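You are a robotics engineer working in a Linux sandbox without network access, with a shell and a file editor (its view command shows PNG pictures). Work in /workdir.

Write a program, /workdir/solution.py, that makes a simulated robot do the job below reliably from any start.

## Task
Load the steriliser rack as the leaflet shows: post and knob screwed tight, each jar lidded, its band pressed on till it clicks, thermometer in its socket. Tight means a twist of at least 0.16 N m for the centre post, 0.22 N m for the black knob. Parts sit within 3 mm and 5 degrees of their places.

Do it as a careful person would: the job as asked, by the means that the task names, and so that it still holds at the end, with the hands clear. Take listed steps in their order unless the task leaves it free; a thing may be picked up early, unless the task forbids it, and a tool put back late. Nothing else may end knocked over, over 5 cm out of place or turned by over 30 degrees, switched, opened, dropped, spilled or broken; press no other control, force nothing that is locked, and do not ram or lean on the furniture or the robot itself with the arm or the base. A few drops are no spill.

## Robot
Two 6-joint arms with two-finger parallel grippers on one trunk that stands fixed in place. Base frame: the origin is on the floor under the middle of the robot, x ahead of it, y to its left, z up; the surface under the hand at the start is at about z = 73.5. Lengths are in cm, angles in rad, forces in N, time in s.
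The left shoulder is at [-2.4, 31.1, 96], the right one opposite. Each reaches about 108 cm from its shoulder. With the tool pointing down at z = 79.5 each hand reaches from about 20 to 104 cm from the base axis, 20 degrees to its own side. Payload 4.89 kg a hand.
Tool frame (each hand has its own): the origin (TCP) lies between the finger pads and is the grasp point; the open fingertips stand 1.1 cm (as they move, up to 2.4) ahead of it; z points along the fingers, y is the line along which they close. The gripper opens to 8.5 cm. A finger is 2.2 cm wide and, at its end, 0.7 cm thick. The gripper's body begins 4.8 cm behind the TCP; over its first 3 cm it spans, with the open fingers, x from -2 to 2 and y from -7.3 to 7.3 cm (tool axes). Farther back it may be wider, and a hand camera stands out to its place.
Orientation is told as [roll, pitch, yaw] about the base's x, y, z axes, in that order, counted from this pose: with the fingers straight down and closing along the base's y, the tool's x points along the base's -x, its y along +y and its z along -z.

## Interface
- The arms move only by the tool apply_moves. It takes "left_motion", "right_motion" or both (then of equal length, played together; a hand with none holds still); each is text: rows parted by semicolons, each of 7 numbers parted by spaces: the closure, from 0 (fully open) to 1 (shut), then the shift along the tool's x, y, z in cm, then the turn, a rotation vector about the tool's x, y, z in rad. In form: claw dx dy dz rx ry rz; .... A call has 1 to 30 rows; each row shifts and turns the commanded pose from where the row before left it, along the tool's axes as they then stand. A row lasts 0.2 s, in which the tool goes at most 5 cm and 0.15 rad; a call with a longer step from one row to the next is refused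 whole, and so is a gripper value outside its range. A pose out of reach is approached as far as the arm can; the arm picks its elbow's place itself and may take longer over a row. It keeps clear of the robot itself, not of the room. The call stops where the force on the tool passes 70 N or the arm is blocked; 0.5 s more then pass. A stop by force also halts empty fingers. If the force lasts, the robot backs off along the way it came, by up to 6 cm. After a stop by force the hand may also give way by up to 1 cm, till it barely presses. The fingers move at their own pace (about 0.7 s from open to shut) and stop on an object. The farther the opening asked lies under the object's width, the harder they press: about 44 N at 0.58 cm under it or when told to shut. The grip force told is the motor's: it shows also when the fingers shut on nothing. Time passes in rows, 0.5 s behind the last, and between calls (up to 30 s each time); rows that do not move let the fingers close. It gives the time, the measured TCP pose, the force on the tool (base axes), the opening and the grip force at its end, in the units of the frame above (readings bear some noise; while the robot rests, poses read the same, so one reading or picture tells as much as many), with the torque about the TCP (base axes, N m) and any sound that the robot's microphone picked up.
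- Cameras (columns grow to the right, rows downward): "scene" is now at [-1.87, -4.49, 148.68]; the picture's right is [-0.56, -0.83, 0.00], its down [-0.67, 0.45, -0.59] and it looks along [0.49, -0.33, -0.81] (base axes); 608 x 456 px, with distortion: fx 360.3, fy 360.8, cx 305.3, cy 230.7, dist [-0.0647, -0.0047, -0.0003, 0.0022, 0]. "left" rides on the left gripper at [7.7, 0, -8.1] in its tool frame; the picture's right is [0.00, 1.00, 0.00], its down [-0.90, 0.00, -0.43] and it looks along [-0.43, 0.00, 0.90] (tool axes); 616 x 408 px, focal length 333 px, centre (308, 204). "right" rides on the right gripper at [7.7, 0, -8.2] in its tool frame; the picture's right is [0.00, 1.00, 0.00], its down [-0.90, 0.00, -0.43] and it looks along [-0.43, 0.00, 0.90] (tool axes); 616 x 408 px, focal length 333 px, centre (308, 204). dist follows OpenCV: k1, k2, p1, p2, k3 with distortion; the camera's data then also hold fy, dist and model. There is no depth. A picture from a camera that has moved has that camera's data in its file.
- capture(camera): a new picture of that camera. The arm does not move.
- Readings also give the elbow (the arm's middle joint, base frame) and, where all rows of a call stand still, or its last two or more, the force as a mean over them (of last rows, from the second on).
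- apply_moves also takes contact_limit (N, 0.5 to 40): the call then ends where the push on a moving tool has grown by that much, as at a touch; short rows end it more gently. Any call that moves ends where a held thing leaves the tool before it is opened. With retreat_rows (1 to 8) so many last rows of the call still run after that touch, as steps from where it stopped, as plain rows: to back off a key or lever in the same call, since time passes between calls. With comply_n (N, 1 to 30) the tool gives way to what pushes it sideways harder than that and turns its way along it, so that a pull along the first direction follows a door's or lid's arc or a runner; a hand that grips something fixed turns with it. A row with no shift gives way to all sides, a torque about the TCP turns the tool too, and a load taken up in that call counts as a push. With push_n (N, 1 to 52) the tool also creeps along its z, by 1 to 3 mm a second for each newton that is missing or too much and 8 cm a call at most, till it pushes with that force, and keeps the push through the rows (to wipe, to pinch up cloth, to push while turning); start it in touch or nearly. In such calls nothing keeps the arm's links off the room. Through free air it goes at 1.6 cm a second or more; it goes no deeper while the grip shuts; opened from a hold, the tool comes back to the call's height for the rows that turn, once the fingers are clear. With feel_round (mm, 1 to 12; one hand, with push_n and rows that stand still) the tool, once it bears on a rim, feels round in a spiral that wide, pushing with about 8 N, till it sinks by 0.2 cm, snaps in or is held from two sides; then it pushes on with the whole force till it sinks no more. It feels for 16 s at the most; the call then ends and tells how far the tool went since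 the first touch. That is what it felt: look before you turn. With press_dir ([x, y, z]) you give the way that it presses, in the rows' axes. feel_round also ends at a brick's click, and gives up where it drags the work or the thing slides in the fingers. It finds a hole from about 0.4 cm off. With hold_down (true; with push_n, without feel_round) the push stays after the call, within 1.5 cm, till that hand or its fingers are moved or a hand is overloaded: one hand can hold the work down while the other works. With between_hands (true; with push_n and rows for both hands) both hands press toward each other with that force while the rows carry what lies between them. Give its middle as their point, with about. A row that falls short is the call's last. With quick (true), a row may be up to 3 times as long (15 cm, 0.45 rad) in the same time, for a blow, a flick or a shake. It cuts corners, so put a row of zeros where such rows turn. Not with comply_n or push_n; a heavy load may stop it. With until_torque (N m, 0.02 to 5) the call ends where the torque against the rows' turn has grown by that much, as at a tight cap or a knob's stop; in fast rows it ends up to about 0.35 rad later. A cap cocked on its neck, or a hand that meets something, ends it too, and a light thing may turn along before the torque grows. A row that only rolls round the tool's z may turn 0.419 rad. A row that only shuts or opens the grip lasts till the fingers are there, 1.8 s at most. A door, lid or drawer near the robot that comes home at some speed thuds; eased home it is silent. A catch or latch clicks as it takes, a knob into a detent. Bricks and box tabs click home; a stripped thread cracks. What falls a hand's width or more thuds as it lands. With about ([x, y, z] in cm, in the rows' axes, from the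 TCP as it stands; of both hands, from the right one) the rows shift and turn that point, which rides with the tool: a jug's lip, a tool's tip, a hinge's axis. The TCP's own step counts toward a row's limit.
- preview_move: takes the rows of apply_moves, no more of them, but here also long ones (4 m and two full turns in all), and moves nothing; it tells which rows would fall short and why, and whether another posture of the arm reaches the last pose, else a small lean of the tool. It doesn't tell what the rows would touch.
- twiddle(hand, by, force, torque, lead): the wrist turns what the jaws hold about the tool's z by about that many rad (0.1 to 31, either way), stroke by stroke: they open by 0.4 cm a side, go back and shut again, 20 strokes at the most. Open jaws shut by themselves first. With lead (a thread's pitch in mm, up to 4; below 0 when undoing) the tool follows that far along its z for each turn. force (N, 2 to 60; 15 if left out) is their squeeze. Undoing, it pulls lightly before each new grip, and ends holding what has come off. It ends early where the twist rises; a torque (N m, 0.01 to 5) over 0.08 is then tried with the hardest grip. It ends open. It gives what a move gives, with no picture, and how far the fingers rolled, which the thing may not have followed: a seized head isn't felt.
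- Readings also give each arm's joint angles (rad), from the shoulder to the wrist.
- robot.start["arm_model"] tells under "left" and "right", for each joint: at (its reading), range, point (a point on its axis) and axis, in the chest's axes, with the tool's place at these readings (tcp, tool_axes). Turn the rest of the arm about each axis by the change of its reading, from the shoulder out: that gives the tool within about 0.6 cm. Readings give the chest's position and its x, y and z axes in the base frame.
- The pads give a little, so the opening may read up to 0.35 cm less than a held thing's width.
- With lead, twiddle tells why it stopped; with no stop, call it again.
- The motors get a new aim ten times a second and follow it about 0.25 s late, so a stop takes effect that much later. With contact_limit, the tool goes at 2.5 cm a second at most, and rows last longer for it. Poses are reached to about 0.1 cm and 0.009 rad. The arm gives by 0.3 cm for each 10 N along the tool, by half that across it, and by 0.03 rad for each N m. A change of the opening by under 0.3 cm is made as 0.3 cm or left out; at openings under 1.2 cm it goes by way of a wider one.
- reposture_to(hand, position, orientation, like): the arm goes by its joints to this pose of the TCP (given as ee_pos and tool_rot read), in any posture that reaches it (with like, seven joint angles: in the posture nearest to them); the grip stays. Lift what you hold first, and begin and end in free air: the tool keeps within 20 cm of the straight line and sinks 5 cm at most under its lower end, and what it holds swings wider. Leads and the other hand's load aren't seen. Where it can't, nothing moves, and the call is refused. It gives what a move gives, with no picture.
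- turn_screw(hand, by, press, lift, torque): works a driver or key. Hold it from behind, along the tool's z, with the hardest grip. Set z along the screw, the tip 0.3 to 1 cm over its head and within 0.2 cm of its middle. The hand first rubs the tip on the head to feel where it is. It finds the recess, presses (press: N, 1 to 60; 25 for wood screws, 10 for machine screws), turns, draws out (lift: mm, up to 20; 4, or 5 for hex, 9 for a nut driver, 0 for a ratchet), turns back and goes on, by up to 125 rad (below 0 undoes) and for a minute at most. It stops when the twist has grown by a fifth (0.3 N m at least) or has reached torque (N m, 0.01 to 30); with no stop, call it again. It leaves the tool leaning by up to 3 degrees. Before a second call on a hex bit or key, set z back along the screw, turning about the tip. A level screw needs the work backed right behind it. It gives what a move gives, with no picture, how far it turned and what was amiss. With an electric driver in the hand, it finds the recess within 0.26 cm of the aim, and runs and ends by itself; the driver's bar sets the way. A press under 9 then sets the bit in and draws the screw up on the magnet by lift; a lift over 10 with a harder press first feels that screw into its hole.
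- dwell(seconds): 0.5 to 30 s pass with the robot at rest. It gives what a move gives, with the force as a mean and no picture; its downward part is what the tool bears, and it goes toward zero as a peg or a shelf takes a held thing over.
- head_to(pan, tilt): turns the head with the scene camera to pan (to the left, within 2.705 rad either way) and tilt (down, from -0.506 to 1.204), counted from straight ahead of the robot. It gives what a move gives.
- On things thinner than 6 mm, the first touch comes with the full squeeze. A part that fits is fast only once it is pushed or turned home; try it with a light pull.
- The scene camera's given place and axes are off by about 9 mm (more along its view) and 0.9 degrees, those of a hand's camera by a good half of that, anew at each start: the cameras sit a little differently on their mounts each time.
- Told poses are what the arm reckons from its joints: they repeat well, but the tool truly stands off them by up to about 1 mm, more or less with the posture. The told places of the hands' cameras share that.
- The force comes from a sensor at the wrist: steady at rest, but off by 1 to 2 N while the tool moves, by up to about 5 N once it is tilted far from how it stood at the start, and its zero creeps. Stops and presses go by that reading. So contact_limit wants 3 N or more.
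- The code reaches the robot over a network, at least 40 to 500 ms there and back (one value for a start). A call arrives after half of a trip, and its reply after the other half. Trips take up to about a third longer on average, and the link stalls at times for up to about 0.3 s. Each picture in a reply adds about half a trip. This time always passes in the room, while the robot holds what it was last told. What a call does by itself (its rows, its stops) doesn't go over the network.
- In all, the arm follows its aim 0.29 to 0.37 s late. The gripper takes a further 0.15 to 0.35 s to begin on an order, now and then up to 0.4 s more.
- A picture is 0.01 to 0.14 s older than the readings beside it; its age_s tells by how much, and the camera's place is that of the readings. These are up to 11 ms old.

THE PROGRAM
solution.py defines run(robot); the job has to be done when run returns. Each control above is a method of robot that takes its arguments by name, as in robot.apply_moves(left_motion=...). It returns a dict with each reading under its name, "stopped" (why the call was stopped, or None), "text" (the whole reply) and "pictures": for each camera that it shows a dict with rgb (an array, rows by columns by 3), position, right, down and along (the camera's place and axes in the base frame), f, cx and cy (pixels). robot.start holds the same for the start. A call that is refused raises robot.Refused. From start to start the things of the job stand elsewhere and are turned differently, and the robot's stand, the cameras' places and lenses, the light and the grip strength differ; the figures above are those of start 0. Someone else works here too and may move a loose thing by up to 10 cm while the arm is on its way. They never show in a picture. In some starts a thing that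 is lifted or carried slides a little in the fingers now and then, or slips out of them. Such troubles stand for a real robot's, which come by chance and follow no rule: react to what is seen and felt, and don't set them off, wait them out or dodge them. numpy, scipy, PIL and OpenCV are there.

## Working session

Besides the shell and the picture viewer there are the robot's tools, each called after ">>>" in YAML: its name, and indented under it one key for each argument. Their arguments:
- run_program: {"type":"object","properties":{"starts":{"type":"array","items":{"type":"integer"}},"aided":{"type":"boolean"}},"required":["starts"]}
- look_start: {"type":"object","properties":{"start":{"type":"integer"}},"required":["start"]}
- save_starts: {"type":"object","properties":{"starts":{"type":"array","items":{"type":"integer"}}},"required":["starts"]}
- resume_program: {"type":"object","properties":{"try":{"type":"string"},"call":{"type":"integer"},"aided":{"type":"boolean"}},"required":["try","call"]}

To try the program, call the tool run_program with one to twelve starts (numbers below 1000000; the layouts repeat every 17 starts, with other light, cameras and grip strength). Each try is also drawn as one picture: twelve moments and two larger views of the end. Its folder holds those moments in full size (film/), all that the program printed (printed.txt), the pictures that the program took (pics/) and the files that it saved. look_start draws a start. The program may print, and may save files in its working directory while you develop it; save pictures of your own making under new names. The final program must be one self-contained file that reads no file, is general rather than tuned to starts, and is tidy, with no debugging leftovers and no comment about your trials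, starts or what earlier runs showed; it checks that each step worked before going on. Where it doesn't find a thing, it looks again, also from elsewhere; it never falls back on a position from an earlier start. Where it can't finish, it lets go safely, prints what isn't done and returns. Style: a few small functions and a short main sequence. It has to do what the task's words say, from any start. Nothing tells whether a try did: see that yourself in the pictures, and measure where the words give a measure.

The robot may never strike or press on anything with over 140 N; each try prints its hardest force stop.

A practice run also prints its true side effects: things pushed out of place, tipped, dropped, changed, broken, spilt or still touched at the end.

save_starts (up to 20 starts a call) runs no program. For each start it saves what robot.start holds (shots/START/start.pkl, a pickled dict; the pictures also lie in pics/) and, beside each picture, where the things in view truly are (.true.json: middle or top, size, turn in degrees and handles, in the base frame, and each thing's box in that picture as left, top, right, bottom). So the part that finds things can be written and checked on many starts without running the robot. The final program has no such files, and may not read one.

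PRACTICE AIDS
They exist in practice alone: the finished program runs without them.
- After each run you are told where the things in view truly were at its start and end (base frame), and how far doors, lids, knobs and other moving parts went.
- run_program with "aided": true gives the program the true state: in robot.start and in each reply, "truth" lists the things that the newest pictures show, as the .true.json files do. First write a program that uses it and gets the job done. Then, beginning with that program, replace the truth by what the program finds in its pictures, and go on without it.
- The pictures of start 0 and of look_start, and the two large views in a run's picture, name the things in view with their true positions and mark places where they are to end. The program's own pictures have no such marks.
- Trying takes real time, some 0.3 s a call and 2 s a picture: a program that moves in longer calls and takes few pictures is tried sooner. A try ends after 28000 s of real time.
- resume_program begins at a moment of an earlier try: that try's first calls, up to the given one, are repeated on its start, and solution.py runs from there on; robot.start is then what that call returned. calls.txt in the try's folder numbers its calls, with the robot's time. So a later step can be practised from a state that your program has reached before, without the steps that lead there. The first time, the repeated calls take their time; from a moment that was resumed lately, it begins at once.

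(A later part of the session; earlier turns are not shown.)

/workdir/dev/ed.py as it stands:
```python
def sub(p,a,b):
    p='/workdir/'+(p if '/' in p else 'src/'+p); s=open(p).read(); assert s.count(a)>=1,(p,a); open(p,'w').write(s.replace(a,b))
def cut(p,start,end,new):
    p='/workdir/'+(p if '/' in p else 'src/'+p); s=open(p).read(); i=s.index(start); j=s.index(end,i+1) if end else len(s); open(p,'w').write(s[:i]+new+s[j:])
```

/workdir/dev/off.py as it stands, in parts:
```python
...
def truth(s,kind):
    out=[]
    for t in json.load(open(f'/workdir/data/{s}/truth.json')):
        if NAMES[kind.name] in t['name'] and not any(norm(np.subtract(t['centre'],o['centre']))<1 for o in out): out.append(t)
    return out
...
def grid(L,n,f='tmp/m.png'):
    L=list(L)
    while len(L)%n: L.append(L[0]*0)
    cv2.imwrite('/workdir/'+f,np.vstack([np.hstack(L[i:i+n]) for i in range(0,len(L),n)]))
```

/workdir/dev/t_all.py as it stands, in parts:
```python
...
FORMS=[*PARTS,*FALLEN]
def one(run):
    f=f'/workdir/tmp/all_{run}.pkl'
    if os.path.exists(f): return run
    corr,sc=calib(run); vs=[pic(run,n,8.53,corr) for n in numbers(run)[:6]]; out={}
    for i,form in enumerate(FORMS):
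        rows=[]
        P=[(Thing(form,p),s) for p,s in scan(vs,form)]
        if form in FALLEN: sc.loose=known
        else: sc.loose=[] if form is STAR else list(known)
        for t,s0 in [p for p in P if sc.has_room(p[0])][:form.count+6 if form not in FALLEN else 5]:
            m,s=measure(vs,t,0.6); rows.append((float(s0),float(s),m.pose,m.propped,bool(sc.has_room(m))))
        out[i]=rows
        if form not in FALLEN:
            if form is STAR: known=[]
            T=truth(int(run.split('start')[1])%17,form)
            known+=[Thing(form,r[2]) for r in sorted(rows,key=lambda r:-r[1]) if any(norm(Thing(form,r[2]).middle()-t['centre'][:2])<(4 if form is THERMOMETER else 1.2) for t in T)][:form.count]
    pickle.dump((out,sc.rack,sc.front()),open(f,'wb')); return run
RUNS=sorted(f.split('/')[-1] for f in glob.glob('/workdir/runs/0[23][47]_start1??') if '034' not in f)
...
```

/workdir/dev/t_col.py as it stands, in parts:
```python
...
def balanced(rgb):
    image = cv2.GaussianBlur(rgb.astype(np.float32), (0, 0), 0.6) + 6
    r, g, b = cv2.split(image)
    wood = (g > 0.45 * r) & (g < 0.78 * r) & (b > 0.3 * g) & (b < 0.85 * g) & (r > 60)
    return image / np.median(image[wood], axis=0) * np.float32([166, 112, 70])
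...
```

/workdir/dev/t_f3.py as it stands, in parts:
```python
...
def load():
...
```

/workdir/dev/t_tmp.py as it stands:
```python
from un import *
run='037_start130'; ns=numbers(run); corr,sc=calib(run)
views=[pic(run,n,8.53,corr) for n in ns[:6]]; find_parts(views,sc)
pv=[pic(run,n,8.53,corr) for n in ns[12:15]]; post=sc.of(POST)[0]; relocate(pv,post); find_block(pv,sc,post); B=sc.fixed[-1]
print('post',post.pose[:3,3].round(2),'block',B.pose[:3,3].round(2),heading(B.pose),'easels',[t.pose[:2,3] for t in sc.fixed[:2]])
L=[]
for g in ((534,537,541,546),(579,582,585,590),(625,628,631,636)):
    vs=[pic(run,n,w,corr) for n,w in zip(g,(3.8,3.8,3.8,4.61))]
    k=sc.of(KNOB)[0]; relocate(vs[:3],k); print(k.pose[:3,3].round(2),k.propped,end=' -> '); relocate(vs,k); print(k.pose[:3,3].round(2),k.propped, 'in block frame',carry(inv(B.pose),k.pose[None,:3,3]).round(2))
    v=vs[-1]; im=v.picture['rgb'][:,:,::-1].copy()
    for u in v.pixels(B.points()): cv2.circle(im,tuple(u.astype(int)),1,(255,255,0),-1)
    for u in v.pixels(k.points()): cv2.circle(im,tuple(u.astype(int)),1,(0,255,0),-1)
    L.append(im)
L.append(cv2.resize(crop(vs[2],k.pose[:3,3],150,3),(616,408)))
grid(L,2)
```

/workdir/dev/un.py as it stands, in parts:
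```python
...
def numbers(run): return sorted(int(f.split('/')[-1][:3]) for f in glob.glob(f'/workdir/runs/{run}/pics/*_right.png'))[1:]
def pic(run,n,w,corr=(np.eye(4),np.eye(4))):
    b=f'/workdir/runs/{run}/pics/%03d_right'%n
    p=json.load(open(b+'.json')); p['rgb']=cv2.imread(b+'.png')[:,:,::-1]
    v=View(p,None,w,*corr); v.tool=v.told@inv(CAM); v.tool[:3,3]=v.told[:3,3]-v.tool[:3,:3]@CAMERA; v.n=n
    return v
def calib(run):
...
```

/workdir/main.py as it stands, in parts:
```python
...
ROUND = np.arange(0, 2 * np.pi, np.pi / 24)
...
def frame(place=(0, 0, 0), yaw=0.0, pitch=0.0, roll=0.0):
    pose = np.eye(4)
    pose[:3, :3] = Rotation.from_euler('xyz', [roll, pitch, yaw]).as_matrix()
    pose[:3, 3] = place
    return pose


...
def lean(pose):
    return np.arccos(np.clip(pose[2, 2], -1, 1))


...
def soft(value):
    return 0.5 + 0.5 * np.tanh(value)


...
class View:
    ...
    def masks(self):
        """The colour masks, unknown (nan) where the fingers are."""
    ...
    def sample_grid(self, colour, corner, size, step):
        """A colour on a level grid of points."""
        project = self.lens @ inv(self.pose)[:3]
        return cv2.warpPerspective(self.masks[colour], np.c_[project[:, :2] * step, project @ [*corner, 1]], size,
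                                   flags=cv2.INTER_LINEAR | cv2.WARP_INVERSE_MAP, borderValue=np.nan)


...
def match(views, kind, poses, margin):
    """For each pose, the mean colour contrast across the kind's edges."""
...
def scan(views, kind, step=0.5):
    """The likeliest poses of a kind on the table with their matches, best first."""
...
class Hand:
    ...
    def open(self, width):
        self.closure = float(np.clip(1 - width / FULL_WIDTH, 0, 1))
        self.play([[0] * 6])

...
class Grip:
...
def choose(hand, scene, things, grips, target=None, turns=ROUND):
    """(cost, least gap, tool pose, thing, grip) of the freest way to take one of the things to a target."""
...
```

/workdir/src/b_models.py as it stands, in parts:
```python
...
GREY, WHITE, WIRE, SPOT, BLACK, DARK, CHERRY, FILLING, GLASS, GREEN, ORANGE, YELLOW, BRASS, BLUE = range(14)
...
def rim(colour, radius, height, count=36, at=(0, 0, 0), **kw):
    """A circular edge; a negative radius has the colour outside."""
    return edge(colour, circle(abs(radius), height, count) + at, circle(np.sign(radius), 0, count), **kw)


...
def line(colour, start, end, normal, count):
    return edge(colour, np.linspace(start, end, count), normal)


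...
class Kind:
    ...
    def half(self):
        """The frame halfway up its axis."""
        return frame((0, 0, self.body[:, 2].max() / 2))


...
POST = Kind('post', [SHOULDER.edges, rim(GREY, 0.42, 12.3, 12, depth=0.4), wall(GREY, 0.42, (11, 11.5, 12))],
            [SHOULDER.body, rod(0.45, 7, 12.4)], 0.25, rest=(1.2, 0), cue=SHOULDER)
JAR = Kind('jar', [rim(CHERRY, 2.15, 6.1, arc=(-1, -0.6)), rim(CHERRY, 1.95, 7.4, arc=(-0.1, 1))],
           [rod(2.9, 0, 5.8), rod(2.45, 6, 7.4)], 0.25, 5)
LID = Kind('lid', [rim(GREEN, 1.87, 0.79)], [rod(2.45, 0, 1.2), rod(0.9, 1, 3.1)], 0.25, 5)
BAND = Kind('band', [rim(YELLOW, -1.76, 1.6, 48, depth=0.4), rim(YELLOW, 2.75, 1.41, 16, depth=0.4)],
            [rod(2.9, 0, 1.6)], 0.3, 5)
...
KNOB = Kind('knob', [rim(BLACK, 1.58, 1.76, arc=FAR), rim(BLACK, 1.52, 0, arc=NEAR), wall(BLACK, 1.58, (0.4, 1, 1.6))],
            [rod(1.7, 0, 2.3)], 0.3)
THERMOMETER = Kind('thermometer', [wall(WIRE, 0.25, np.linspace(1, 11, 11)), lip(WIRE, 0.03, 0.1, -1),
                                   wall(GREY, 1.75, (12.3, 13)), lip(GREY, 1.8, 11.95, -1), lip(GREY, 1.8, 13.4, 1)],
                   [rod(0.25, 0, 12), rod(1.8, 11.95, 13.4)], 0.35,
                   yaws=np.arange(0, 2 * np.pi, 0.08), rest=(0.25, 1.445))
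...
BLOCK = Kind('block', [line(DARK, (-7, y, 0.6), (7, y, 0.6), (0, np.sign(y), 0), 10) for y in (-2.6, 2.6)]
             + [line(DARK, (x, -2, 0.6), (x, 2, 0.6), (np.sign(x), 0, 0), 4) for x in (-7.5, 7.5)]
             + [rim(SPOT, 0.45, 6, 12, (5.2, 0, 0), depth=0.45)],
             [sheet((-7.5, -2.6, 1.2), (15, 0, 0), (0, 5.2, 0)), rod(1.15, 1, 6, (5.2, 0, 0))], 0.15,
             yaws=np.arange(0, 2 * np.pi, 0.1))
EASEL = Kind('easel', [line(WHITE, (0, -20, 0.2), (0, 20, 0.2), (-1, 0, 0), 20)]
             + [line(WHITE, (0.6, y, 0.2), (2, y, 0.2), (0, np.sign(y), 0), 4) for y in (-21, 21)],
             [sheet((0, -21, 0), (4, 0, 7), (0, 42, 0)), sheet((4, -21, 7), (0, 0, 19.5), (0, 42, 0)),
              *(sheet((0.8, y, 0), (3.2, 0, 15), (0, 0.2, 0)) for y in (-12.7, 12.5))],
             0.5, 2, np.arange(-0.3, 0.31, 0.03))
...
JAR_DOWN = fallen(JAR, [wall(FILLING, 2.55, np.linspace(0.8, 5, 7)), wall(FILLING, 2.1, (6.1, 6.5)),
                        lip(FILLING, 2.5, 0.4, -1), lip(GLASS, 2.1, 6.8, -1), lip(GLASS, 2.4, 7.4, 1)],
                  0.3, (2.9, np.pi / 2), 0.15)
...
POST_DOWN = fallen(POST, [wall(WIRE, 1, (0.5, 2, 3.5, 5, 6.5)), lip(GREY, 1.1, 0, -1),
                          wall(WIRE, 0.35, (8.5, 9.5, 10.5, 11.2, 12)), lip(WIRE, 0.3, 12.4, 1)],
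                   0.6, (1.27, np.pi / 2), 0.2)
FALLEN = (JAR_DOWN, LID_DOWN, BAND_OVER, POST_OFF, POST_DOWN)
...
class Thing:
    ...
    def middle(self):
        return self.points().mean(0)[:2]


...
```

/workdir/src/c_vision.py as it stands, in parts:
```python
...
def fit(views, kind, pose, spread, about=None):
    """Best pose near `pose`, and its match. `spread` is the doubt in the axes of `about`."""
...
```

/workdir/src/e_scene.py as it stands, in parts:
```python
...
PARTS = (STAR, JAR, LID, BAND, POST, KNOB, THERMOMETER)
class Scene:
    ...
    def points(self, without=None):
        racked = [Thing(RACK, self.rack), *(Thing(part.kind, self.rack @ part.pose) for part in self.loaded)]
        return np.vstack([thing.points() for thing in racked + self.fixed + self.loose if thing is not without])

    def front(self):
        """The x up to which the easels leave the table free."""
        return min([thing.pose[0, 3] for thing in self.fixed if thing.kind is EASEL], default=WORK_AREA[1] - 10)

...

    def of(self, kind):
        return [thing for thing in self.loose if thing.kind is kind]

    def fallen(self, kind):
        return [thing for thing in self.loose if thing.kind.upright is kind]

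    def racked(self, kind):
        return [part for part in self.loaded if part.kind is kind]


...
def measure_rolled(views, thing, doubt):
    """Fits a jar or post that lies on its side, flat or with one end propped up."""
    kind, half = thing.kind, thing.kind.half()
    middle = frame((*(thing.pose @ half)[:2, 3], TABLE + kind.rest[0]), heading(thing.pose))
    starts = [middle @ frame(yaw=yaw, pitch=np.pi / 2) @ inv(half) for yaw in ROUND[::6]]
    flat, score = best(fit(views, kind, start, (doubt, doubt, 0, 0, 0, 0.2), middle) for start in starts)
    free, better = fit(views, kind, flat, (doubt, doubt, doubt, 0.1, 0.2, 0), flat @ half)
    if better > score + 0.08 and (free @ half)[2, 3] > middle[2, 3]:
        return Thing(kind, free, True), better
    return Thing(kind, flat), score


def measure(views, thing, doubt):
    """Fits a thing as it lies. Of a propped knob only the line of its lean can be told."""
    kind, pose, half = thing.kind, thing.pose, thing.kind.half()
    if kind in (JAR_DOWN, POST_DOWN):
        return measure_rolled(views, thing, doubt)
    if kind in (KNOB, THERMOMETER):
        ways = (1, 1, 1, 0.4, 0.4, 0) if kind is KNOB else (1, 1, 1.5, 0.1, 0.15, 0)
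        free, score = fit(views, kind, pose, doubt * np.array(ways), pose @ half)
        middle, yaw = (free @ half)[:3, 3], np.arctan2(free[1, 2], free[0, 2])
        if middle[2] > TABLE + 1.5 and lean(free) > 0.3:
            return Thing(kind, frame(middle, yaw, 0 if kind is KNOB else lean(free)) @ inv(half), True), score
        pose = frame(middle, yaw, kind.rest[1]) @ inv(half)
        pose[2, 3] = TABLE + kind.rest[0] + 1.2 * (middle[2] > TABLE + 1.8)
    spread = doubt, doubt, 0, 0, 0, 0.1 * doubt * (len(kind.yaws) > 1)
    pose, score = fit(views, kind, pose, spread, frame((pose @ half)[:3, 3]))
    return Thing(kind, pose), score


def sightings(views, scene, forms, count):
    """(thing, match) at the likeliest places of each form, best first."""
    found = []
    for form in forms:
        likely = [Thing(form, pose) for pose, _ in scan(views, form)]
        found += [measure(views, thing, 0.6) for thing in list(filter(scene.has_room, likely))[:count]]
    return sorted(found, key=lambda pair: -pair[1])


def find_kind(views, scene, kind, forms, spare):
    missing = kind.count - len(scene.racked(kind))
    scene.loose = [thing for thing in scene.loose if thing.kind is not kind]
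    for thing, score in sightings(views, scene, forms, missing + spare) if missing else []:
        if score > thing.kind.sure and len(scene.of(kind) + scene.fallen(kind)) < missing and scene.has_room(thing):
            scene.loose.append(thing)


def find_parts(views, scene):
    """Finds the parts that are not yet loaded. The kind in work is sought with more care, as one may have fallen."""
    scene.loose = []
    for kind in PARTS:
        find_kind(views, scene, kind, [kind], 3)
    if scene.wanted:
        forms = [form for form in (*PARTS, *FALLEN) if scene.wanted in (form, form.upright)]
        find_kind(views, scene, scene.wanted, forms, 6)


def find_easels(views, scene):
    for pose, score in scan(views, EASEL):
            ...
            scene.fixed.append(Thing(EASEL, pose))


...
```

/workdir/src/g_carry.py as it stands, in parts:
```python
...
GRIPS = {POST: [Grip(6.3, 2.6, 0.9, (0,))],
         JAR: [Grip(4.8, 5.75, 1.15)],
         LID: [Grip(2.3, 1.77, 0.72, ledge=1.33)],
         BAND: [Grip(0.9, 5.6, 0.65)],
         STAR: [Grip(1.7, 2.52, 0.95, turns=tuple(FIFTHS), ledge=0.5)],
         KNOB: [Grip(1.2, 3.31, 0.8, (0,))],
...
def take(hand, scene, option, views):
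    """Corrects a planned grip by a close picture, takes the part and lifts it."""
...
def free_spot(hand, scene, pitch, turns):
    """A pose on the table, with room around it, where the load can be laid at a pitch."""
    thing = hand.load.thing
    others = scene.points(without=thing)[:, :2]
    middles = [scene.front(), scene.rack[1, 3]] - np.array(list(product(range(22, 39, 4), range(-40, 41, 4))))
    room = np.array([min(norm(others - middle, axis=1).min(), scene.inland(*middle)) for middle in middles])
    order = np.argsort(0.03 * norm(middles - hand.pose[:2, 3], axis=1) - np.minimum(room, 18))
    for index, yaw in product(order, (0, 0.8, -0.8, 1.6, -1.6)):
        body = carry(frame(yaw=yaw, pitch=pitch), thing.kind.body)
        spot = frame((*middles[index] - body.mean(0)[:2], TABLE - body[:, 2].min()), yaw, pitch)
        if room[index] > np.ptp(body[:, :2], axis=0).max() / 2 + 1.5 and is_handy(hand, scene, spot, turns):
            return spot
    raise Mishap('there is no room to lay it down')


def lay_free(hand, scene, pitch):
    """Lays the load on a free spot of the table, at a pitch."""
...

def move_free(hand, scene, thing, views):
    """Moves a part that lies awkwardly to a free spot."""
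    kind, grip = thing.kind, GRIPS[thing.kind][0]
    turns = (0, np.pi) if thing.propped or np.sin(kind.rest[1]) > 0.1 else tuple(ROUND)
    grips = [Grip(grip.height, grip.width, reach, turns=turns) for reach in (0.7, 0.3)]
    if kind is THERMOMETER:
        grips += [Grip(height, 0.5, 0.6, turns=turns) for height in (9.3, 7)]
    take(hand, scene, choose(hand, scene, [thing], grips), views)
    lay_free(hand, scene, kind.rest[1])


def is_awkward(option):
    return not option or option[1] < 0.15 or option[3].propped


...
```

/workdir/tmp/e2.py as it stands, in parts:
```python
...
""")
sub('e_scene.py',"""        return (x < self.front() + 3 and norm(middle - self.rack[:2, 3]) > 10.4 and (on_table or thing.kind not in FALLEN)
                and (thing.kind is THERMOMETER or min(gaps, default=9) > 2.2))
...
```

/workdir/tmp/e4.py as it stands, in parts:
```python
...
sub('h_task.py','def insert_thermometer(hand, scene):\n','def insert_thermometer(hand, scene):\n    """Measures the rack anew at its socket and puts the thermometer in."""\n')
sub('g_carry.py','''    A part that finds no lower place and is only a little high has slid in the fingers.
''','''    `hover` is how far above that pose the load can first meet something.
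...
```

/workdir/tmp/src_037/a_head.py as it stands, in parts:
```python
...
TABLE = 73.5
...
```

```bash
cd /workdir/dev && cat > t_all3.py <<'E'
from t_all import *
rules={'fit':lambda s0,s,h,inl:s,'scan':lambda s0,s,h,inl:s0,'mean':lambda s0,s,h,inl:(s+s0)/2,'min':lambda s0,s,h,inl:min(s,s0),
 'mean,h':lambda s0,s,h,inl:(s+s0)/2*(h<3.2),'mean,h,inl':lambda s0,s,h,inl:(s+s0)/2*(h<3.2)*(inl>-3.5),'min,h':lambda s0,s,h,inl:min(s,s0)*(h<3.2)}
for form in (POST,KNOB,THERMOMETER):
    i=FORMS.index(form); res={r:[] for r in rules}; lo={r:[] for r in rules}
    for run in RUNS:
        out,rack,front=pickle.load(open(f'/workdir/tmp/all_{run}.pkl','rb')); L=int(run.split('start')[1])%17
        rows=[]
        for s0,s,pose,prop,room in out[i]:
            t=Thing(form,pose); m=(pose@form.half())[:3,3]; inl=min(t.middle()[0]-front+48,54-abs(t.middle()[1]-rack[1,3]))
            if room: rows.append((s0,s,0 if form is POST else m[2]-TABLE,inl,t.middle()))
        T=truth(L,form); c=np.array(T[0]['centre'][:2]) if T else max([r for r in rows if r[3]>10],key=lambda r:r[0]+r[1])[4]
        for name,f in rules.items():
            tr_=max([f(*r[:4]) for r in rows if norm(r[4]-c)<(7 if form is THERMOMETER else 1.5)],default=0); fa=max([(f(*r[:4]),tuple(r[4].round(0))) for r in rows if norm(r[4]-c)>(7 if form is THERMOMETER else 1.5)],default=(0,0))
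            res[name].append((round(tr_-fa[0],2),run[9:],round(tr_,2),[int(x) for x in fa[1]] if fa[1] else 0)); lo[name].append((tr_,fa[0]))
    print(form.name)
    for name in rules: print('  ',name,'true min %.2f false max %.2f'%(min(a for a,b in lo[name]),max(b for a,b in lo[name])),str(sorted(res[name])[:4]).replace('np.float64',''))
E
python t_all3.py
```

```text
post
   fit true min 0.40 false max 0.42 [(0.07, '115', 0.44, [24, -10]), (0.12, '132', 0.4, [21, -35]), (0.17, '121', 0.6, [21, -10]), (0.19, '129', 0.54, [22, -10])]
   scan true min 0.54 false max 0.48 [(0.13, '112', 0.55, [24, -10]), (0.13, '129', 0.54, [67, -104]), (0.13, '132', 0.54, [65, -104]), (0.15, '105', 0.58, [72, -101])]
   mean true min 0.47 false max 0.41 [(0.16, '132', 0.47, [71, -105]), (0.18, '115', 0.53, [24, -10]), (0.2, '129', 0.54, [22, -10]), (0.22, '105', 0.57, [21, -83])]
   min true min 0.40 false max 0.37 [(0.1, '115', 0.44, [24, -10]), (0.12, '132', 0.4, [21, -35]), (0.21, '129', 0.54, [22, -10]), (0.22, '105', 0.55, [21, -83])]
   mean,h true min 0.47 false max 0.41 [(0.16, '132', 0.47, [71, -105]), (0.18, '115', 0.53, [24, -10]), (0.2, '129', 0.54, [22, -10]), (0.22, '105', 0.57, [21, -83])]
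   mean,h,inl true min 0.47 false max 0.36 [((0.16), '132', (0.47), [71, -105]), ((0.21), '115', (0.53), [76, -3]), ((0.22), '105', (0.57), [21, -83]), ((0.23), '129', (0.54), [79, -90])]
   min,h true min 0.40 false max 0.37 [(0.1, '115', 0.44, [24, -10]), (0.12, '132', 0.4, [21, -35]), (0.21, '129', 0.54, [22, -10]), (0.22, '105', 0.55, [21, -83])]
knob
   fit true min 0.21 false max 0.78 [(-0.43, '117', 0.29, [38, -88]), (-0.43, '121', 0.32, [17, -9]), (-0.41, '100', 0.24, [39, -88]), (-0.41, '134', 0.21, [18, -11])]
   scan true min 0.22 false max 0.66 [(-0.38, '100', 0.22, [39, -88]), (-0.37, '117', 0.29, [38, -88]), (-0.37, '134', 0.25, [38, -88]), (0.04, '104', 0.36, [79, -37])]
   mean true min 0.23 false max 0.69 [(-0.4, '117', 0.29, [38, -88]), (-0.39, '100', 0.23, [39, -88]), (-0.34, '134', 0.23, [38, -88]), (-0.14, '121', 0.33, [17, -9])]
   min true min 0.21 false max 0.66 [(-0.38, '100', 0.22, [39, -88]), (-0.37, '117', 0.29, [38, -88]), (-0.3, '134', 0.21, [38, -88]), (0.11, '104', 0.35, [25, 3])]
   mean,h true min 0.23 false max 0.69 [((-0.4), '117', (0.29), [38, -88]), ((-0.39), '100', (0.23), [39, -88]), ((-0.34), '134', (0.23), [38, -88]), ((0.03), '104', (0.35), [25, 3])]
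   mean,h,inl true min 0.23 false max 0.69 [((-0.4), '117', (0.29), [38, -88]), ((-0.39), '100', (0.23), [39, -88]), ((-0.34), '134', (0.23), [38, -88]), ((0.08), '104', (0.35), [79, -37])]
   min,h true min 0.21 false max 0.66 [((-0.38), '100', (0.22), [39, -88]), ((-0.37), '117', (0.29), [38, -88]), ((-0.3), '134', (0.21), [38, -88]), ((0.11), '104', (0.35), [25, 3])]
thermometer
   fit true min 0.48 false max 0.54 [(0.03, '115', 0.56, [47, 13]), (0.05, '132', 0.54, [52, 12]), (0.07, '111', 0.58, [29, 9]), (0.07, '135', 0.5, [12, -50])]
   scan true min 0.35 false max 0.55 [(-0.04, '117', 0.35, [71, -1]), (0.0, '100', 0.37, [72, -1]), (0.0, '134', 0.37, [71, -2]), (0.04, '101', 0.38, [71, -11])]
   mean true min 0.42 false max 0.50 [(0.07, '135', 0.43, [12, -50]), (0.08, '128', 0.46, [59, -107]), (0.08, '132', 0.59, [48, 12]), (0.09, '100', 0.47, [56, -105])]
   min true min 0.35 false max 0.50 [(0.0, '100', 0.37, [56, -105]), (0.03, '128', 0.37, [59, -107]), (0.04, '134', 0.37, [56, -105]), (0.06, '115', 0.56, [51, 13])]
   mean,h true min 0.42 false max 0.50 [((0.07), '135', (0.43), [12, -50]), ((0.1), '117', (0.42), [71, -1]), ((0.11), '111', (0.53), [29, 9]), ((0.11), '134', (0.43), [71, -2])]
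   mean,h,inl true min 0.42 false max 0.40 [((0.1), '117', (0.42), [71, -1]), ((0.11), '134', (0.43), [71, -2]), ((0.12), '128', (0.46), [82, -6]), ((0.15), '100', (0.47), [72, -1])]
   min,h true min 0.35 false max 0.50 [((0.06), '115', (0.56), [51, 13]), ((0.06), '128', (0.37), [82, -6]), ((0.07), '134', (0.37), [54, -108]), ((0.08), '100', (0.37), [72, -1])]
```

```bash
cd /workdir/dev && cat > t_edge.py <<'E'
from t_all import *
seen={}
for run in RUNS: seen.setdefault(int(run.split('start')[1])%17,run)
L=[]
for lay,run in sorted(seen.items()):
    corr,sc=calib(run); vs=[pic(run,n,8.53,corr) for n in numbers(run)[:6]]
    st=.5; size=(200,320); acc=[]
    for v in vs:
        for ch in range(3): v.masks[30+ch]=np.where(np.isnan(v.masks[GREY]),np.nan,v.picture['rgb'][:,:,ch]).astype(np.float32)
        acc.append(np.dstack([v.sample_grid(30+ch,(5,-125,TABLE),size,st) for ch in (2,1,0)]))
    import warnings; warnings.simplefilter('ignore')
    im=np.nan_to_num(np.nanmedian(acc,0)).astype(np.uint8)
    P=lambda x,y:(int((x-5)/st),int((y+125)/st))
    f=sc.front(); ry=sc.rack[1,3]; ey=np.mean([t.pose[1,3] for t in sc.fixed])
    cv2.rectangle(im,P(f-51.5,ry-57.5),P(f,ry+57.5),(255,255,0),1); cv2.putText(im,str(lay),(150,20),0,.6,(0,0,255),2)
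    print(lay,'front',f,'rack',sc.rack[:2,3].round(1),'easels',[tuple(map(float,t.pose[:2,3])) for t in sc.fixed],'rack-easel y %.1f'%(ry-ey))
    L.append(im)
grid(L,6)
E
python t_edge.py
```

```text
0 front 71.5 rack [ 54.6 -42.7] easels [(71.5, -65.0), (71.5, -16.5)] rack-easel y -2.0
1 front 81.5 rack [ 68.1 -45.1] easels [(81.5, -70.0), (81.5, -22.0)] rack-easel y 0.9
2 front 76.5 rack [ 58.7 -50.8] easels [(76.5, -75.0), (76.5, -26.5)] rack-easel y -0.1
3 front 71.0 rack [ 55.  -39.5] easels [(71.0, -65.0), (71.5, -16.5)] rack-easel y 1.2
4 front 71.0 rack [ 53.5 -40.9] easels [(71.0, -65.0), (71.5, -16.5)] rack-easel y -0.1
5 front 76.5 rack [ 51.8 -46.8] easels [(76.5, -70.0), (76.5, -21.5)] rack-easel y -1.0
6 front 76.5 rack [ 58.8 -46. ] easels [(76.5, -70.0), (76.5, -22.0)] rack-easel y 0.0
7 front 71.0 rack [ 53.8 -40.9] easels [(71.0, -65.0), (71.5, -16.5)] rack-easel y -0.2
8 front 71.5 rack [ 53.7 -40.9] easels [(71.5, -65.0), (71.5, -16.5)] rack-easel y -0.2
9 front 81.5 rack [ 63.7 -45.9] easels [(81.5, -70.0), (81.5, -21.5)] rack-easel y -0.1
10 front 81.0 rack [ 64.7 -46.6] easels [(81.0, -70.0), (81.5, -22.0)] rack-easel y -0.6
11 front 71.5 rack [ 56.4 -43.5] easels [(71.5, -65.0), (71.5, -16.5)] rack-easel y -2.8
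12 front 71.5 rack [ 55.8 -40. ] easels [(71.5, -65.0), (71.5, -16.5)] rack-easel y 0.7
13 front 76.0 rack [ 59.3 -48. ] easels [(76.0, -70.0), (76.5, -21.5)] rack-easel y -2.2
14 front 71.5 rack [ 53.8 -46.1] easels [(71.5, -70.0), (71.5, -22.0)] rack-easel y -0.1
15 front 71.5 rack [ 57.4 -40.4] easels [(71.5, -65.0), (71.5, -16.5)] rack-easel y 0.4
16 front 71.0 rack [ 53.5 -51. ] easels [(71.0, -75.0), (71.5, -27.0)] rack-easel y -0.0
```

View /workdir/tmp/m.png

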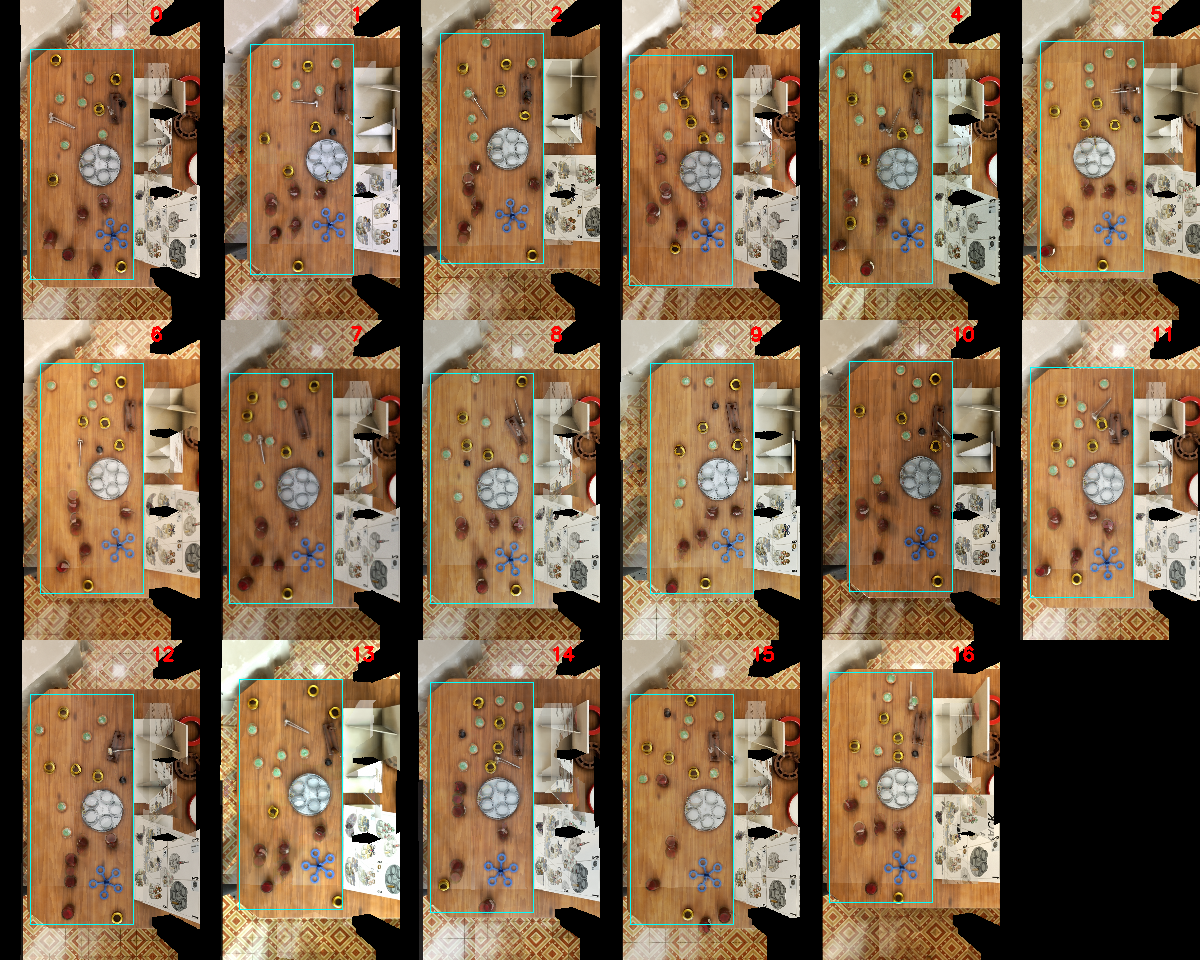

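```bash
cd /workdir && python - <<'E'
import sys; sys.path.insert(0,'dev')
from ed import *
cut('e_scene.py',"    def front(self):","    def of(self, kind):",'''    def easels(self):
        return [thing.pose for thing in self.fixed if thing.kind is EASEL]

    def front(self):
        """The x up to which the easels leave the table free."""
        return min([pose[0, 3] for pose in self.easels()], default=self.rack[0, 3] + 15)

    def inland(self, x, y):
        """How far a place lies from the table's near edge and its ends."""
        marks = self.easels() if len(self.easels()) == 2 else [self.rack]
        return min(x - self.front() + 53, 59.5 - abs(y - np.mean(marks, axis=0)[1, 3]))

    def has_room(self, thing):
        middle = thing.middle()
        gaps = [norm(other.middle() - middle) for other in self.loose if other.kind is not THERMOMETER]
        if thing.kind in FALLEN:
            gaps += [norm(other.points()[:, :2] - middle, axis=1).min() + 1 for other in self.loose]
        return (middle[0] < self.front() + 3 and norm(middle - self.rack[:2, 3]) > 10.4 and self.inland(*middle) > 1
                and (thing.kind is THERMOMETER or min(gaps, default=9) > 2.2))

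''')
cut('e_scene.py',"def sightings(","def find_parts(",'''def sightings(views, scene, forms, count):
    """The things that match at the likeliest places of each form, the most credible first."""
    found = []
    for form in forms:
        likely = [(pose, rough) for pose, rough in scan(views, form) if scene.has_room(Thing(form, pose))]
        for pose, rough in likely[:count]:
            thing, score = measure(views, Thing(form, pose), 0.6)
            if score > form.sure:
                found.append((thing, rough + score))
    return [thing for thing, _ in sorted(found, key=lambda pair: -pair[1])]


def find_kind(views, scene, kind, forms, spare):
    missing = kind.count - len(scene.racked(kind))
    scene.loose = [thing for thing in scene.loose if thing.kind is not kind]
    for thing in sightings(views, scene, forms, missing + spare) if missing else []:
        if len(scene.of(kind) + scene.fallen(kind)) < missing and scene.has_room(thing):
            scene.loose.append(thing)


''')
sub('e_scene.py',"if middle[2] > TABLE + 1.5 and lean(free) > 0.3:","if 1.5 < middle[2] - TABLE < 3.5 and lean(free) > 0.3:")
sub('e_scene.py',"and (free @ half)[2, 3] > middle[2, 3]:","and 0 < (free @ half - middle)[2, 3] < 2.5:")
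sub('g_carry.py',"scene.inland(*middle)) for middle in middles])","scene.inland(*middle) - 5) for middle in middles])")
cut('g_carry.py',"def move_free(","def is_awkward(",'''def spare_grips(thing):
    """The ways to take a part that is only to be moved, the safest first."""
    kind, grip = thing.kind, GRIPS[thing.kind][0]
    turns = (0, np.pi) if thing.propped or np.sin(kind.rest[1]) > 0.1 else tuple(ROUND)
    heights = {JAR_DOWN: (2.8, 4.2, 1.4), POST_DOWN: (5.5, 3.5, 1.5)}.get(kind, [grip.height])
    reaches = (1.4, 0.7) if kind is POST_DOWN else (0.7, 0.3)
    grips = [Grip(height, grip.width, reach, turns=turns) for reach in reaches for height in heights]
    return grips + [Grip(height, 0.5, 0.6, turns=turns) for height in (9.3, 7) if kind is THERMOMETER]


def move_free(hand, scene, thing, views):
    """Moves a part that lies awkwardly to a free spot."""
    take(hand, scene, choose(hand, scene, [thing], spare_grips(thing)), views)
    lay_free(hand, scene, thing.kind.rest[1])


''')
E
sed -n '/^def find_easels/,/^def find_block/p' src/e_scene.py; python dev/mk.py
cat > dev/t_all4.py <<'E'
"""find_parts on all first surveys, also with each kind wanted: does the result stay the same and true?"""
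from t_all import *
def one(run):
    L=int(run.split('start')[1])%17; corr,sc=calib(run); vs=[pic(run,n,8.53,corr) for n in numbers(run)[:6]]
    sc.fixed=[]; find_easels(vs,sc); find_parts(vs,sc); first=list(sc.loose); out=f'{run[4:]} L{L} easels {len(sc.fixed)} n {len(first)}'
    for k in PARTS:
        for t in truth(L,k):
            if not any(norm(x.middle()-t['centre'][:2])<(5 if k is THERMOMETER else 1.3) for x in sc.of(k)): out+=f' MISSED {k.name} {t["centre"]}'
    out+=' knob %s'%[t.middle().round(0) for t in sc.of(KNOB)]
    for k in (JAR,LID,BAND,POST,KNOB,THERMOMETER):
        sc.loose=list(first); find_kind(vs,sc,k,[f for f in (*PARTS,*FALLEN) if k in (f,f.upright)],6)
        new=sc.of(k)+sc.fallen(k); old=[t for t in first if t.kind is k]
        for t in new:
            if t.kind is not k or not any(norm(t.middle()-o.middle())<1 for o in old): out+=f' CHANGED {k.name}{"!"*(t.kind is not k)} {t.middle().round(0)} lean {lean(t.pose):.1f}'
        if len(new)!=len(old): out+=f' COUNT {k.name} {len(new)}'
    return out
if __name__=='__main__':
    with Pool(2) as p:
        for o in p.imap(one,RUNS[::-1]): print(o,flush=True)
E
cd dev; nohup python t_all4.py > ../tmp/t_all4.out 2>&1 &
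sleep 500; cat /workdir/tmp/t_all4.out
```

```text
def find_easels(views, scene):
    for pose, score in scan(views, EASEL):
        if score > EASEL.sure and all(apart(pose, other.pose) > 40 for other in scene.fixed):
            scene.fixed.append(Thing(EASEL, pose))


def find_block(views, scene, post):
start135 L16 easels 2 n 19 knob [array([ 63., -68.])]
start134 L15 easels 2 n 19 knob [array([ 38., -88.])]
start133 L14 easels 2 n 19 knob [array([ 36., -78.])]
start132 L13 easels 2 n 19 knob [array([ 69., -64.])]
start131 L12 easels 2 n 19 knob [array([ 66., -55.])]
start130 L11 easels 2 n 19 knob [array([ 67., -69.])]
start129 L10 easels 2 n 19 knob [array([ 66., -70.])]
start128 L9 easels 2 n 19 knob [array([ 62., -82.])]
```

```bash
cd /workdir/dev && python t_tmp.py
```

```text
post [ 62.32 -65.77  74.7 ] block [ 61.14 -60.71  73.5 ] 1.8 easels [array([ 71.5, -65. ]), array([ 71.5, -16.5])]
[ 66.95 -69.13  73.89] True -> [ 67.14 -69.25  73.5 ] False in block frame [[-9.68 -3.91  0.  ]]
[ 66.91 -69.13  73.94] True -> [ 67.1  -69.22  73.5 ] False in block frame [[-9.64 -3.88  0.  ]]
[ 66.86 -69.12  74.02] True -> [ 67.11 -69.21  73.5 ] False in block frame [[-9.63 -3.88  0.  ]]
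```

View /workdir/tmp/m.png

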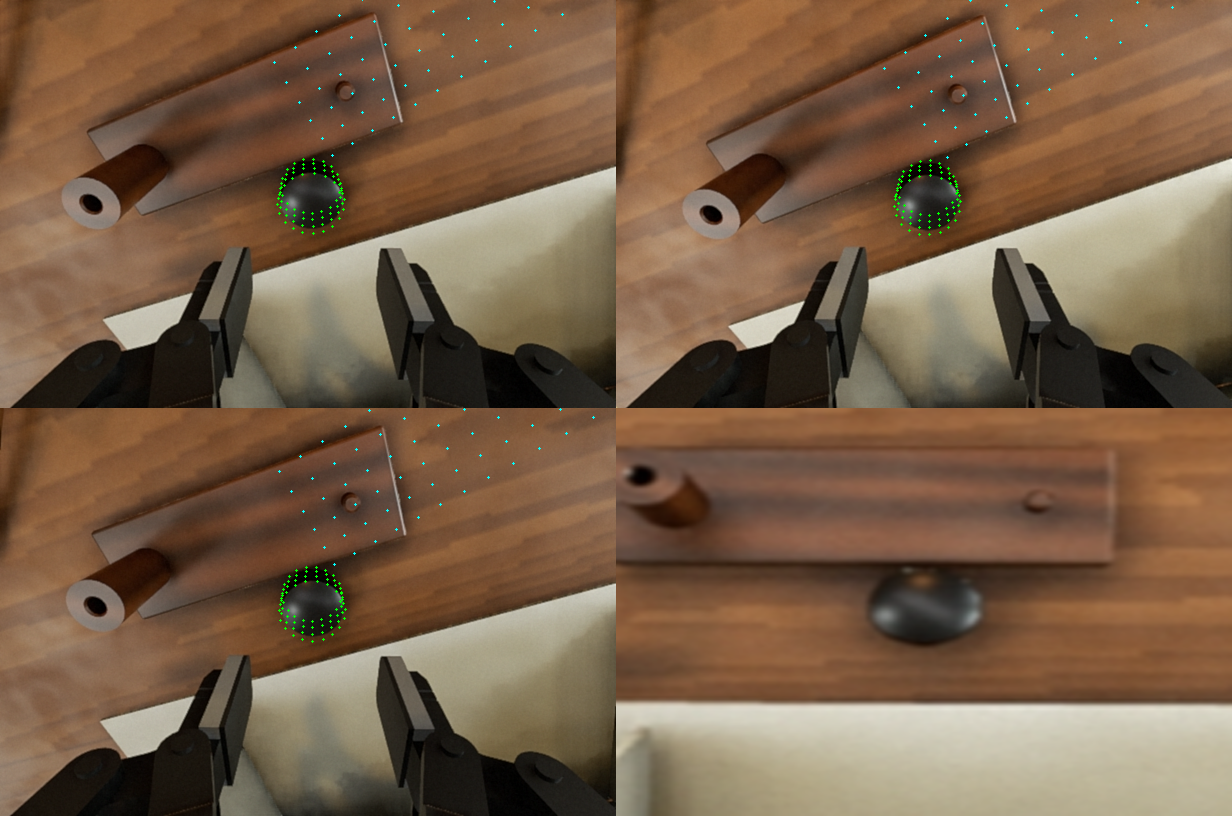

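```bash
cd /workdir/dev && cat > t_blk.py <<'E'
from t_all import *
from t_col import balanced, cut
F='/workdir/tmp/blk.pkl'
def build():
    out=[]
    for run in RUNS:
        L=int(run.split('start')[1])%17; corr,sc=calib(run); ns=numbers(run); c=np.array(truth(L,POST)[0]['centre'])
        for i in range(12,30):
            vs=[pic(run,n,8.53,corr) for n in ns[i:i+3]]
            if all(abs(v.pose[2,3]-TABLE-41)<3.5 for v in vs) and abs(vs[0].pose[1,3]-c[1]+14)<2: break
        else: print('none',run); continue
        p,s=fit(vs,POST,frame((*c[:2],TABLE+1.2)),(.3,.3,0,0,0,0))
        out.append((run,L,[v.n for v in vs],p))
    pickle.dump(out,open(F,'wb'))
def cases():
    if not os.path.exists(F): build()
    for run,L,ns,p in sorted(pickle.load(open(F,'rb')),key=lambda c:c[1]):
        corr,sc=calib(run); yield run,L,[pic(run,n,8.53,corr) for n in ns],p
if __name__=='__main__':
    P=[]
    for run,L,vs,p in cases():
        turns=np.array([p@frame(yaw=y)@frame((5.2,0,-1.2)) for y in BLOCK.yaws]); m=match(vs,BLOCK,turns,.25); i=m.argmax()
        far=abs((BLOCK.yaws-BLOCK.yaws[i]+np.pi)%(2*np.pi)-np.pi)>.45
        print(run[9:],'L',L,'yaw %.1f %.2f second %.1f %.2f'%(BLOCK.yaws[i],m[i],BLOCK.yaws[far][m[far].argmax()],m[far].max()),flush=True)
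        if run[:3]=='037' or run[9:] in('117','118','119','120','121','122'):
            v=vs[0]; im=np.clip(balanced(v.picture['rgb']),0,255).astype(np.uint8)[:,:,::-1].copy(); P.append(cut(v,p[:3,3]+[0,-4,0],im,220,1))
    grid(P,6)
E
python t_blk.py; cat ../tmp/t_all4.out | tail -n +9
```

```text
none 037_start132
102 L 0 yaw 4.7 0.16 second 3.8 0.10
119 L 0 yaw 4.7 0.11 second 3.9 0.09
103 L 1 yaw 4.4 0.09 second 1.8 0.08
120 L 1 yaw 4.0 0.08 second 1.8 0.08
104 L 2 yaw 4.7 0.14 second 5.5 0.08
121 L 2 yaw 4.7 0.16 second 3.4 0.07
105 L 3 yaw 2.1 0.13 second 5.1 0.08
122 L 3 yaw 2.1 0.13 second 2.9 0.10
106 L 4 yaw 2.2 0.06 second 5.0 0.05
123 L 4 yaw 2.3 0.09 second 0.9 0.09
107 L 5 yaw 2.2 0.10 second 4.7 0.09
124 L 5 yaw 4.7 0.13 second 2.2 0.10
108 L 6 yaw 2.2 0.14 second 4.6 0.10
125 L 6 yaw 2.2 0.13 second 4.6 0.06
109 L 7 yaw 4.5 0.14 second 2.8 0.06
126 L 7 yaw 4.5 0.17 second 2.4 0.06
110 L 8 yaw 4.5 0.11 second 0.3 0.06
127 L 8 yaw 4.5 0.10 second 0.3 0.06
111 L 9 yaw 0.5 0.07 second 4.7 0.05
128 L 9 yaw 0.6 0.06 second 1.6 0.05
112 L 10 yaw 1.5 0.12 second 4.8 0.07
129 L 10 yaw 1.5 0.13 second 4.8 0.09
113 L 11 yaw 2.8 0.12 second 1.8 0.11
130 L 11 yaw 1.8 0.16 second 2.8 0.14
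114 L 12 yaw 1.1 0.14 second 5.1 0.13
131 L 12 yaw 1.1 0.14 second 5.1 0.14
115 L 13 yaw 4.5 0.07 second 0.5 0.07
116 L 14 yaw 4.9 0.11 second 2.6 0.08
133 L 14 yaw 3.4 0.09 second 4.9 0.09
100 L 15 yaw 4.8 0.08 second 2.9 0.07
117 L 15 yaw 2.9 0.08 second 4.7 0.07
134 L 15 yaw 4.8 0.08 second 2.9 0.08
101 L 16 yaw 3.0 0.08 second 2.5 0.06
118 L 16 yaw 3.0 0.09 second 2.3 0.06
135 L 16 yaw 2.5 0.07 second 3.3 0.06
start127 L8 easels 2 n 19 knob [array([ 38., -54.])]
start126 L7 easels 2 n 19 knob [array([ 65., -58.])] CHANGED jar! [34. -4.] lean 1.6
```

View /workdir/tmp/m.png

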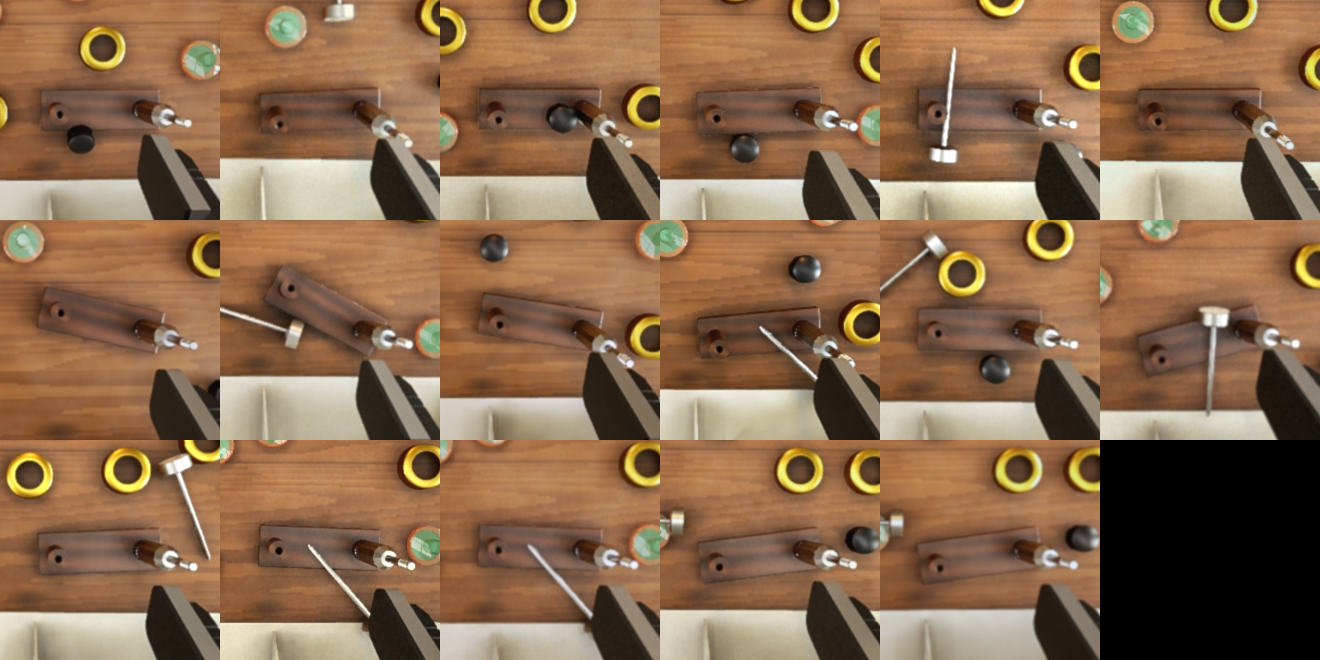

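```bash
cd /workdir/dev && cat > t_blk2.py <<'E'
from t_blk import *
W=[21,22,23]
def cm(rgb):
    r,g,b=cv2.split(balanced(rgb)); pit=cv2.morphologyEx(np.log(g), cv2.MORPH_BLACKHAT, np.ones((13, 13)))
    return {DARK:soft((125-r)/35),SPOT:soft((pit-.3)/.25),21:soft((b/r-.5)/.06)*soft((150-r)/25),22:soft((65-r+b)/25)*soft((150-r)/25),23:soft((b/g-.72)/.08)*soft((r-g-15)/12)}
M.colour_masks=cm
def block(c,blur,tube):
    e=[line(c,(-7,y,.9),(7,y,.9),(0,np.sign(y),0),10) for y in (-2.6,2.6)]+[line(c,(7.5,-2,.9),(7.5,2,.9),(1,0,0),4)]
    if tube: e+=[rim(SPOT,.45,6,tube,(5.2,0,0),depth=.45)]
    return Kind('block',e,[BLOCK.body],.1,yaws=BLOCK.yaws,blur=blur)
K={(c,bl,t):block(c,bl,t) for c in (DARK,21,22,23) for bl in (0,.4) for t in (0,6)}
R={k:[] for k in K}; Y={}
for run,L,vs,p in cases():
    turns=np.array([p@frame(yaw=y)@frame((5.2,0,-1.2)) for y in BLOCK.yaws]); ok=(BLOCK.yaws>3.95)&(BLOCK.yaws<5.35)
    for k,kind in K.items():
        m=match(vs,kind,turns,.25); i=np.argmax(m*ok); far=abs(BLOCK.yaws-BLOCK.yaws[i])>.45
        R[k].append((round(m[i]-m[far].max(),2),round(m[i],2),run[9:])); Y.setdefault(k,[]).append('%d:%.1f'%(L,BLOCK.yaws[i]))
for k in K: print(k,'mean true %.2f'%np.mean([r[1] for r in R[k]]),str(sorted(R[k])[:4]).replace('np.float64',''))
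best=max(K,key=lambda k:min(R[k])[0]); print(best,*Y[best])
E
python t_blk2.py; cat ../tmp/t_all4.out | tail -n +11
```

```text
(5, 0, 0) mean true 0.07 [((-0.08), (0.06), '125'), ((-0.07), (0.06), '105'), ((-0.05), (0.04), '117'), ((-0.05), (0.05), '122')]
(5, 0, 6) mean true 0.09 [((-0.11), (0.06), '130'), ((-0.08), (0.05), '113'), ((-0.06), (0.03), '135'), ((-0.06), (0.07), '105')]
(5, 0.4, 0) mean true 0.18 [((-0.1), (0.14), '112'), ((-0.07), (0.16), '129'), ((-0.07), (0.17), '107'), ((-0.06), (0.15), '105')]
(5, 0.4, 6) mean true 0.18 [((-0.12), (0.11), '130'), ((-0.08), (0.13), '105'), ((-0.07), (0.14), '113'), ((-0.05), (0.13), '128')]
(21, 0, 0) mean true 0.26 [((0.02), (0.12), '125'), ((0.05), (0.16), '122'), ((0.07), (0.15), '108'), ((0.09), (0.17), '123')]
(21, 0, 6) mean true 0.23 [((0.01), (0.11), '118'), ((0.02), (0.09), '125'), ((0.03), (0.11), '123'), ((0.04), (0.11), '105')]
(21, 0.4, 0) mean true 0.42 [((0.14), (0.31), '130'), ((0.15), (0.34), '124'), ((0.16), (0.35), '125'), ((0.16), (0.36), '107')]
(21, 0.4, 6) mean true 0.37 [((0.08), (0.26), '123'), ((0.1), (0.26), '122'), ((0.11), (0.27), '118'), ((0.12), (0.23), '105')]
(22, 0, 0) mean true 0.13 [((-0.03), (0.08), '113'), ((-0.03), (0.09), '130'), ((-0.03), (0.1), '107'), ((-0.02), (0.07), '112')]
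(22, 0, 6) mean true 0.14 [((-0.04), (0.05), '135'), ((-0.04), (0.12), '130'), ((-0.03), (0.09), '125'), ((-0.02), (0.05), '128')]
(22, 0.4, 0) mean true 0.30 [((-0.03), (0.22), '107'), ((-0.02), (0.23), '124'), ((0.01), (0.19), '105'), ((0.01), (0.2), '113')]
(22, 0.4, 6) mean true 0.28 [((-0.01), (0.17), '105'), ((0.0), (0.2), '103'), ((0.01), (0.2), '122'), ((0.02), (0.19), '118')]
(23, 0, 0) mean true 0.24 [((0.06), (0.15), '125'), ((0.06), (0.15), '131'), ((0.08), (0.15), '114'), ((0.09), (0.17), '122')]
(23, 0, 6) mean true 0.22 [((0.0), (0.11), '122'), ((0.02), (0.11), '105'), ((0.03), (0.11), '118'), ((0.04), (0.12), '101')]
(23, 0.4, 0) mean true 0.36 [((0.08), (0.24), '114'), ((0.09), (0.28), '124'), ((0.09), (0.28), '131'), ((0.16), (0.29), '129')]
(23, 0.4, 6) mean true 0.33 [((0.06), (0.22), '131'), ((0.08), (0.22), '114'), ((0.09), (0.22), '116'), ((0.11), (0.25), '103')]
(21, 0.4, 0) 0:4.7 0:4.7 1:4.8 1:4.8 2:4.7 2:4.7 3:4.8 3:4.8 4:4.9 4:4.9 5:4.7 5:4.7 6:4.7 6:4.7 7:4.5 7:4.5 8:4.2 8:4.2 9:4.6 9:4.6 10:4.8 10:4.8 11:4.7 11:4.7 12:5.0 12:5.0 13:4.5 14:4.8 14:4.8 15:4.7 15:4.7 15:4.7 16:4.9 16:4.9 16:4.9
```

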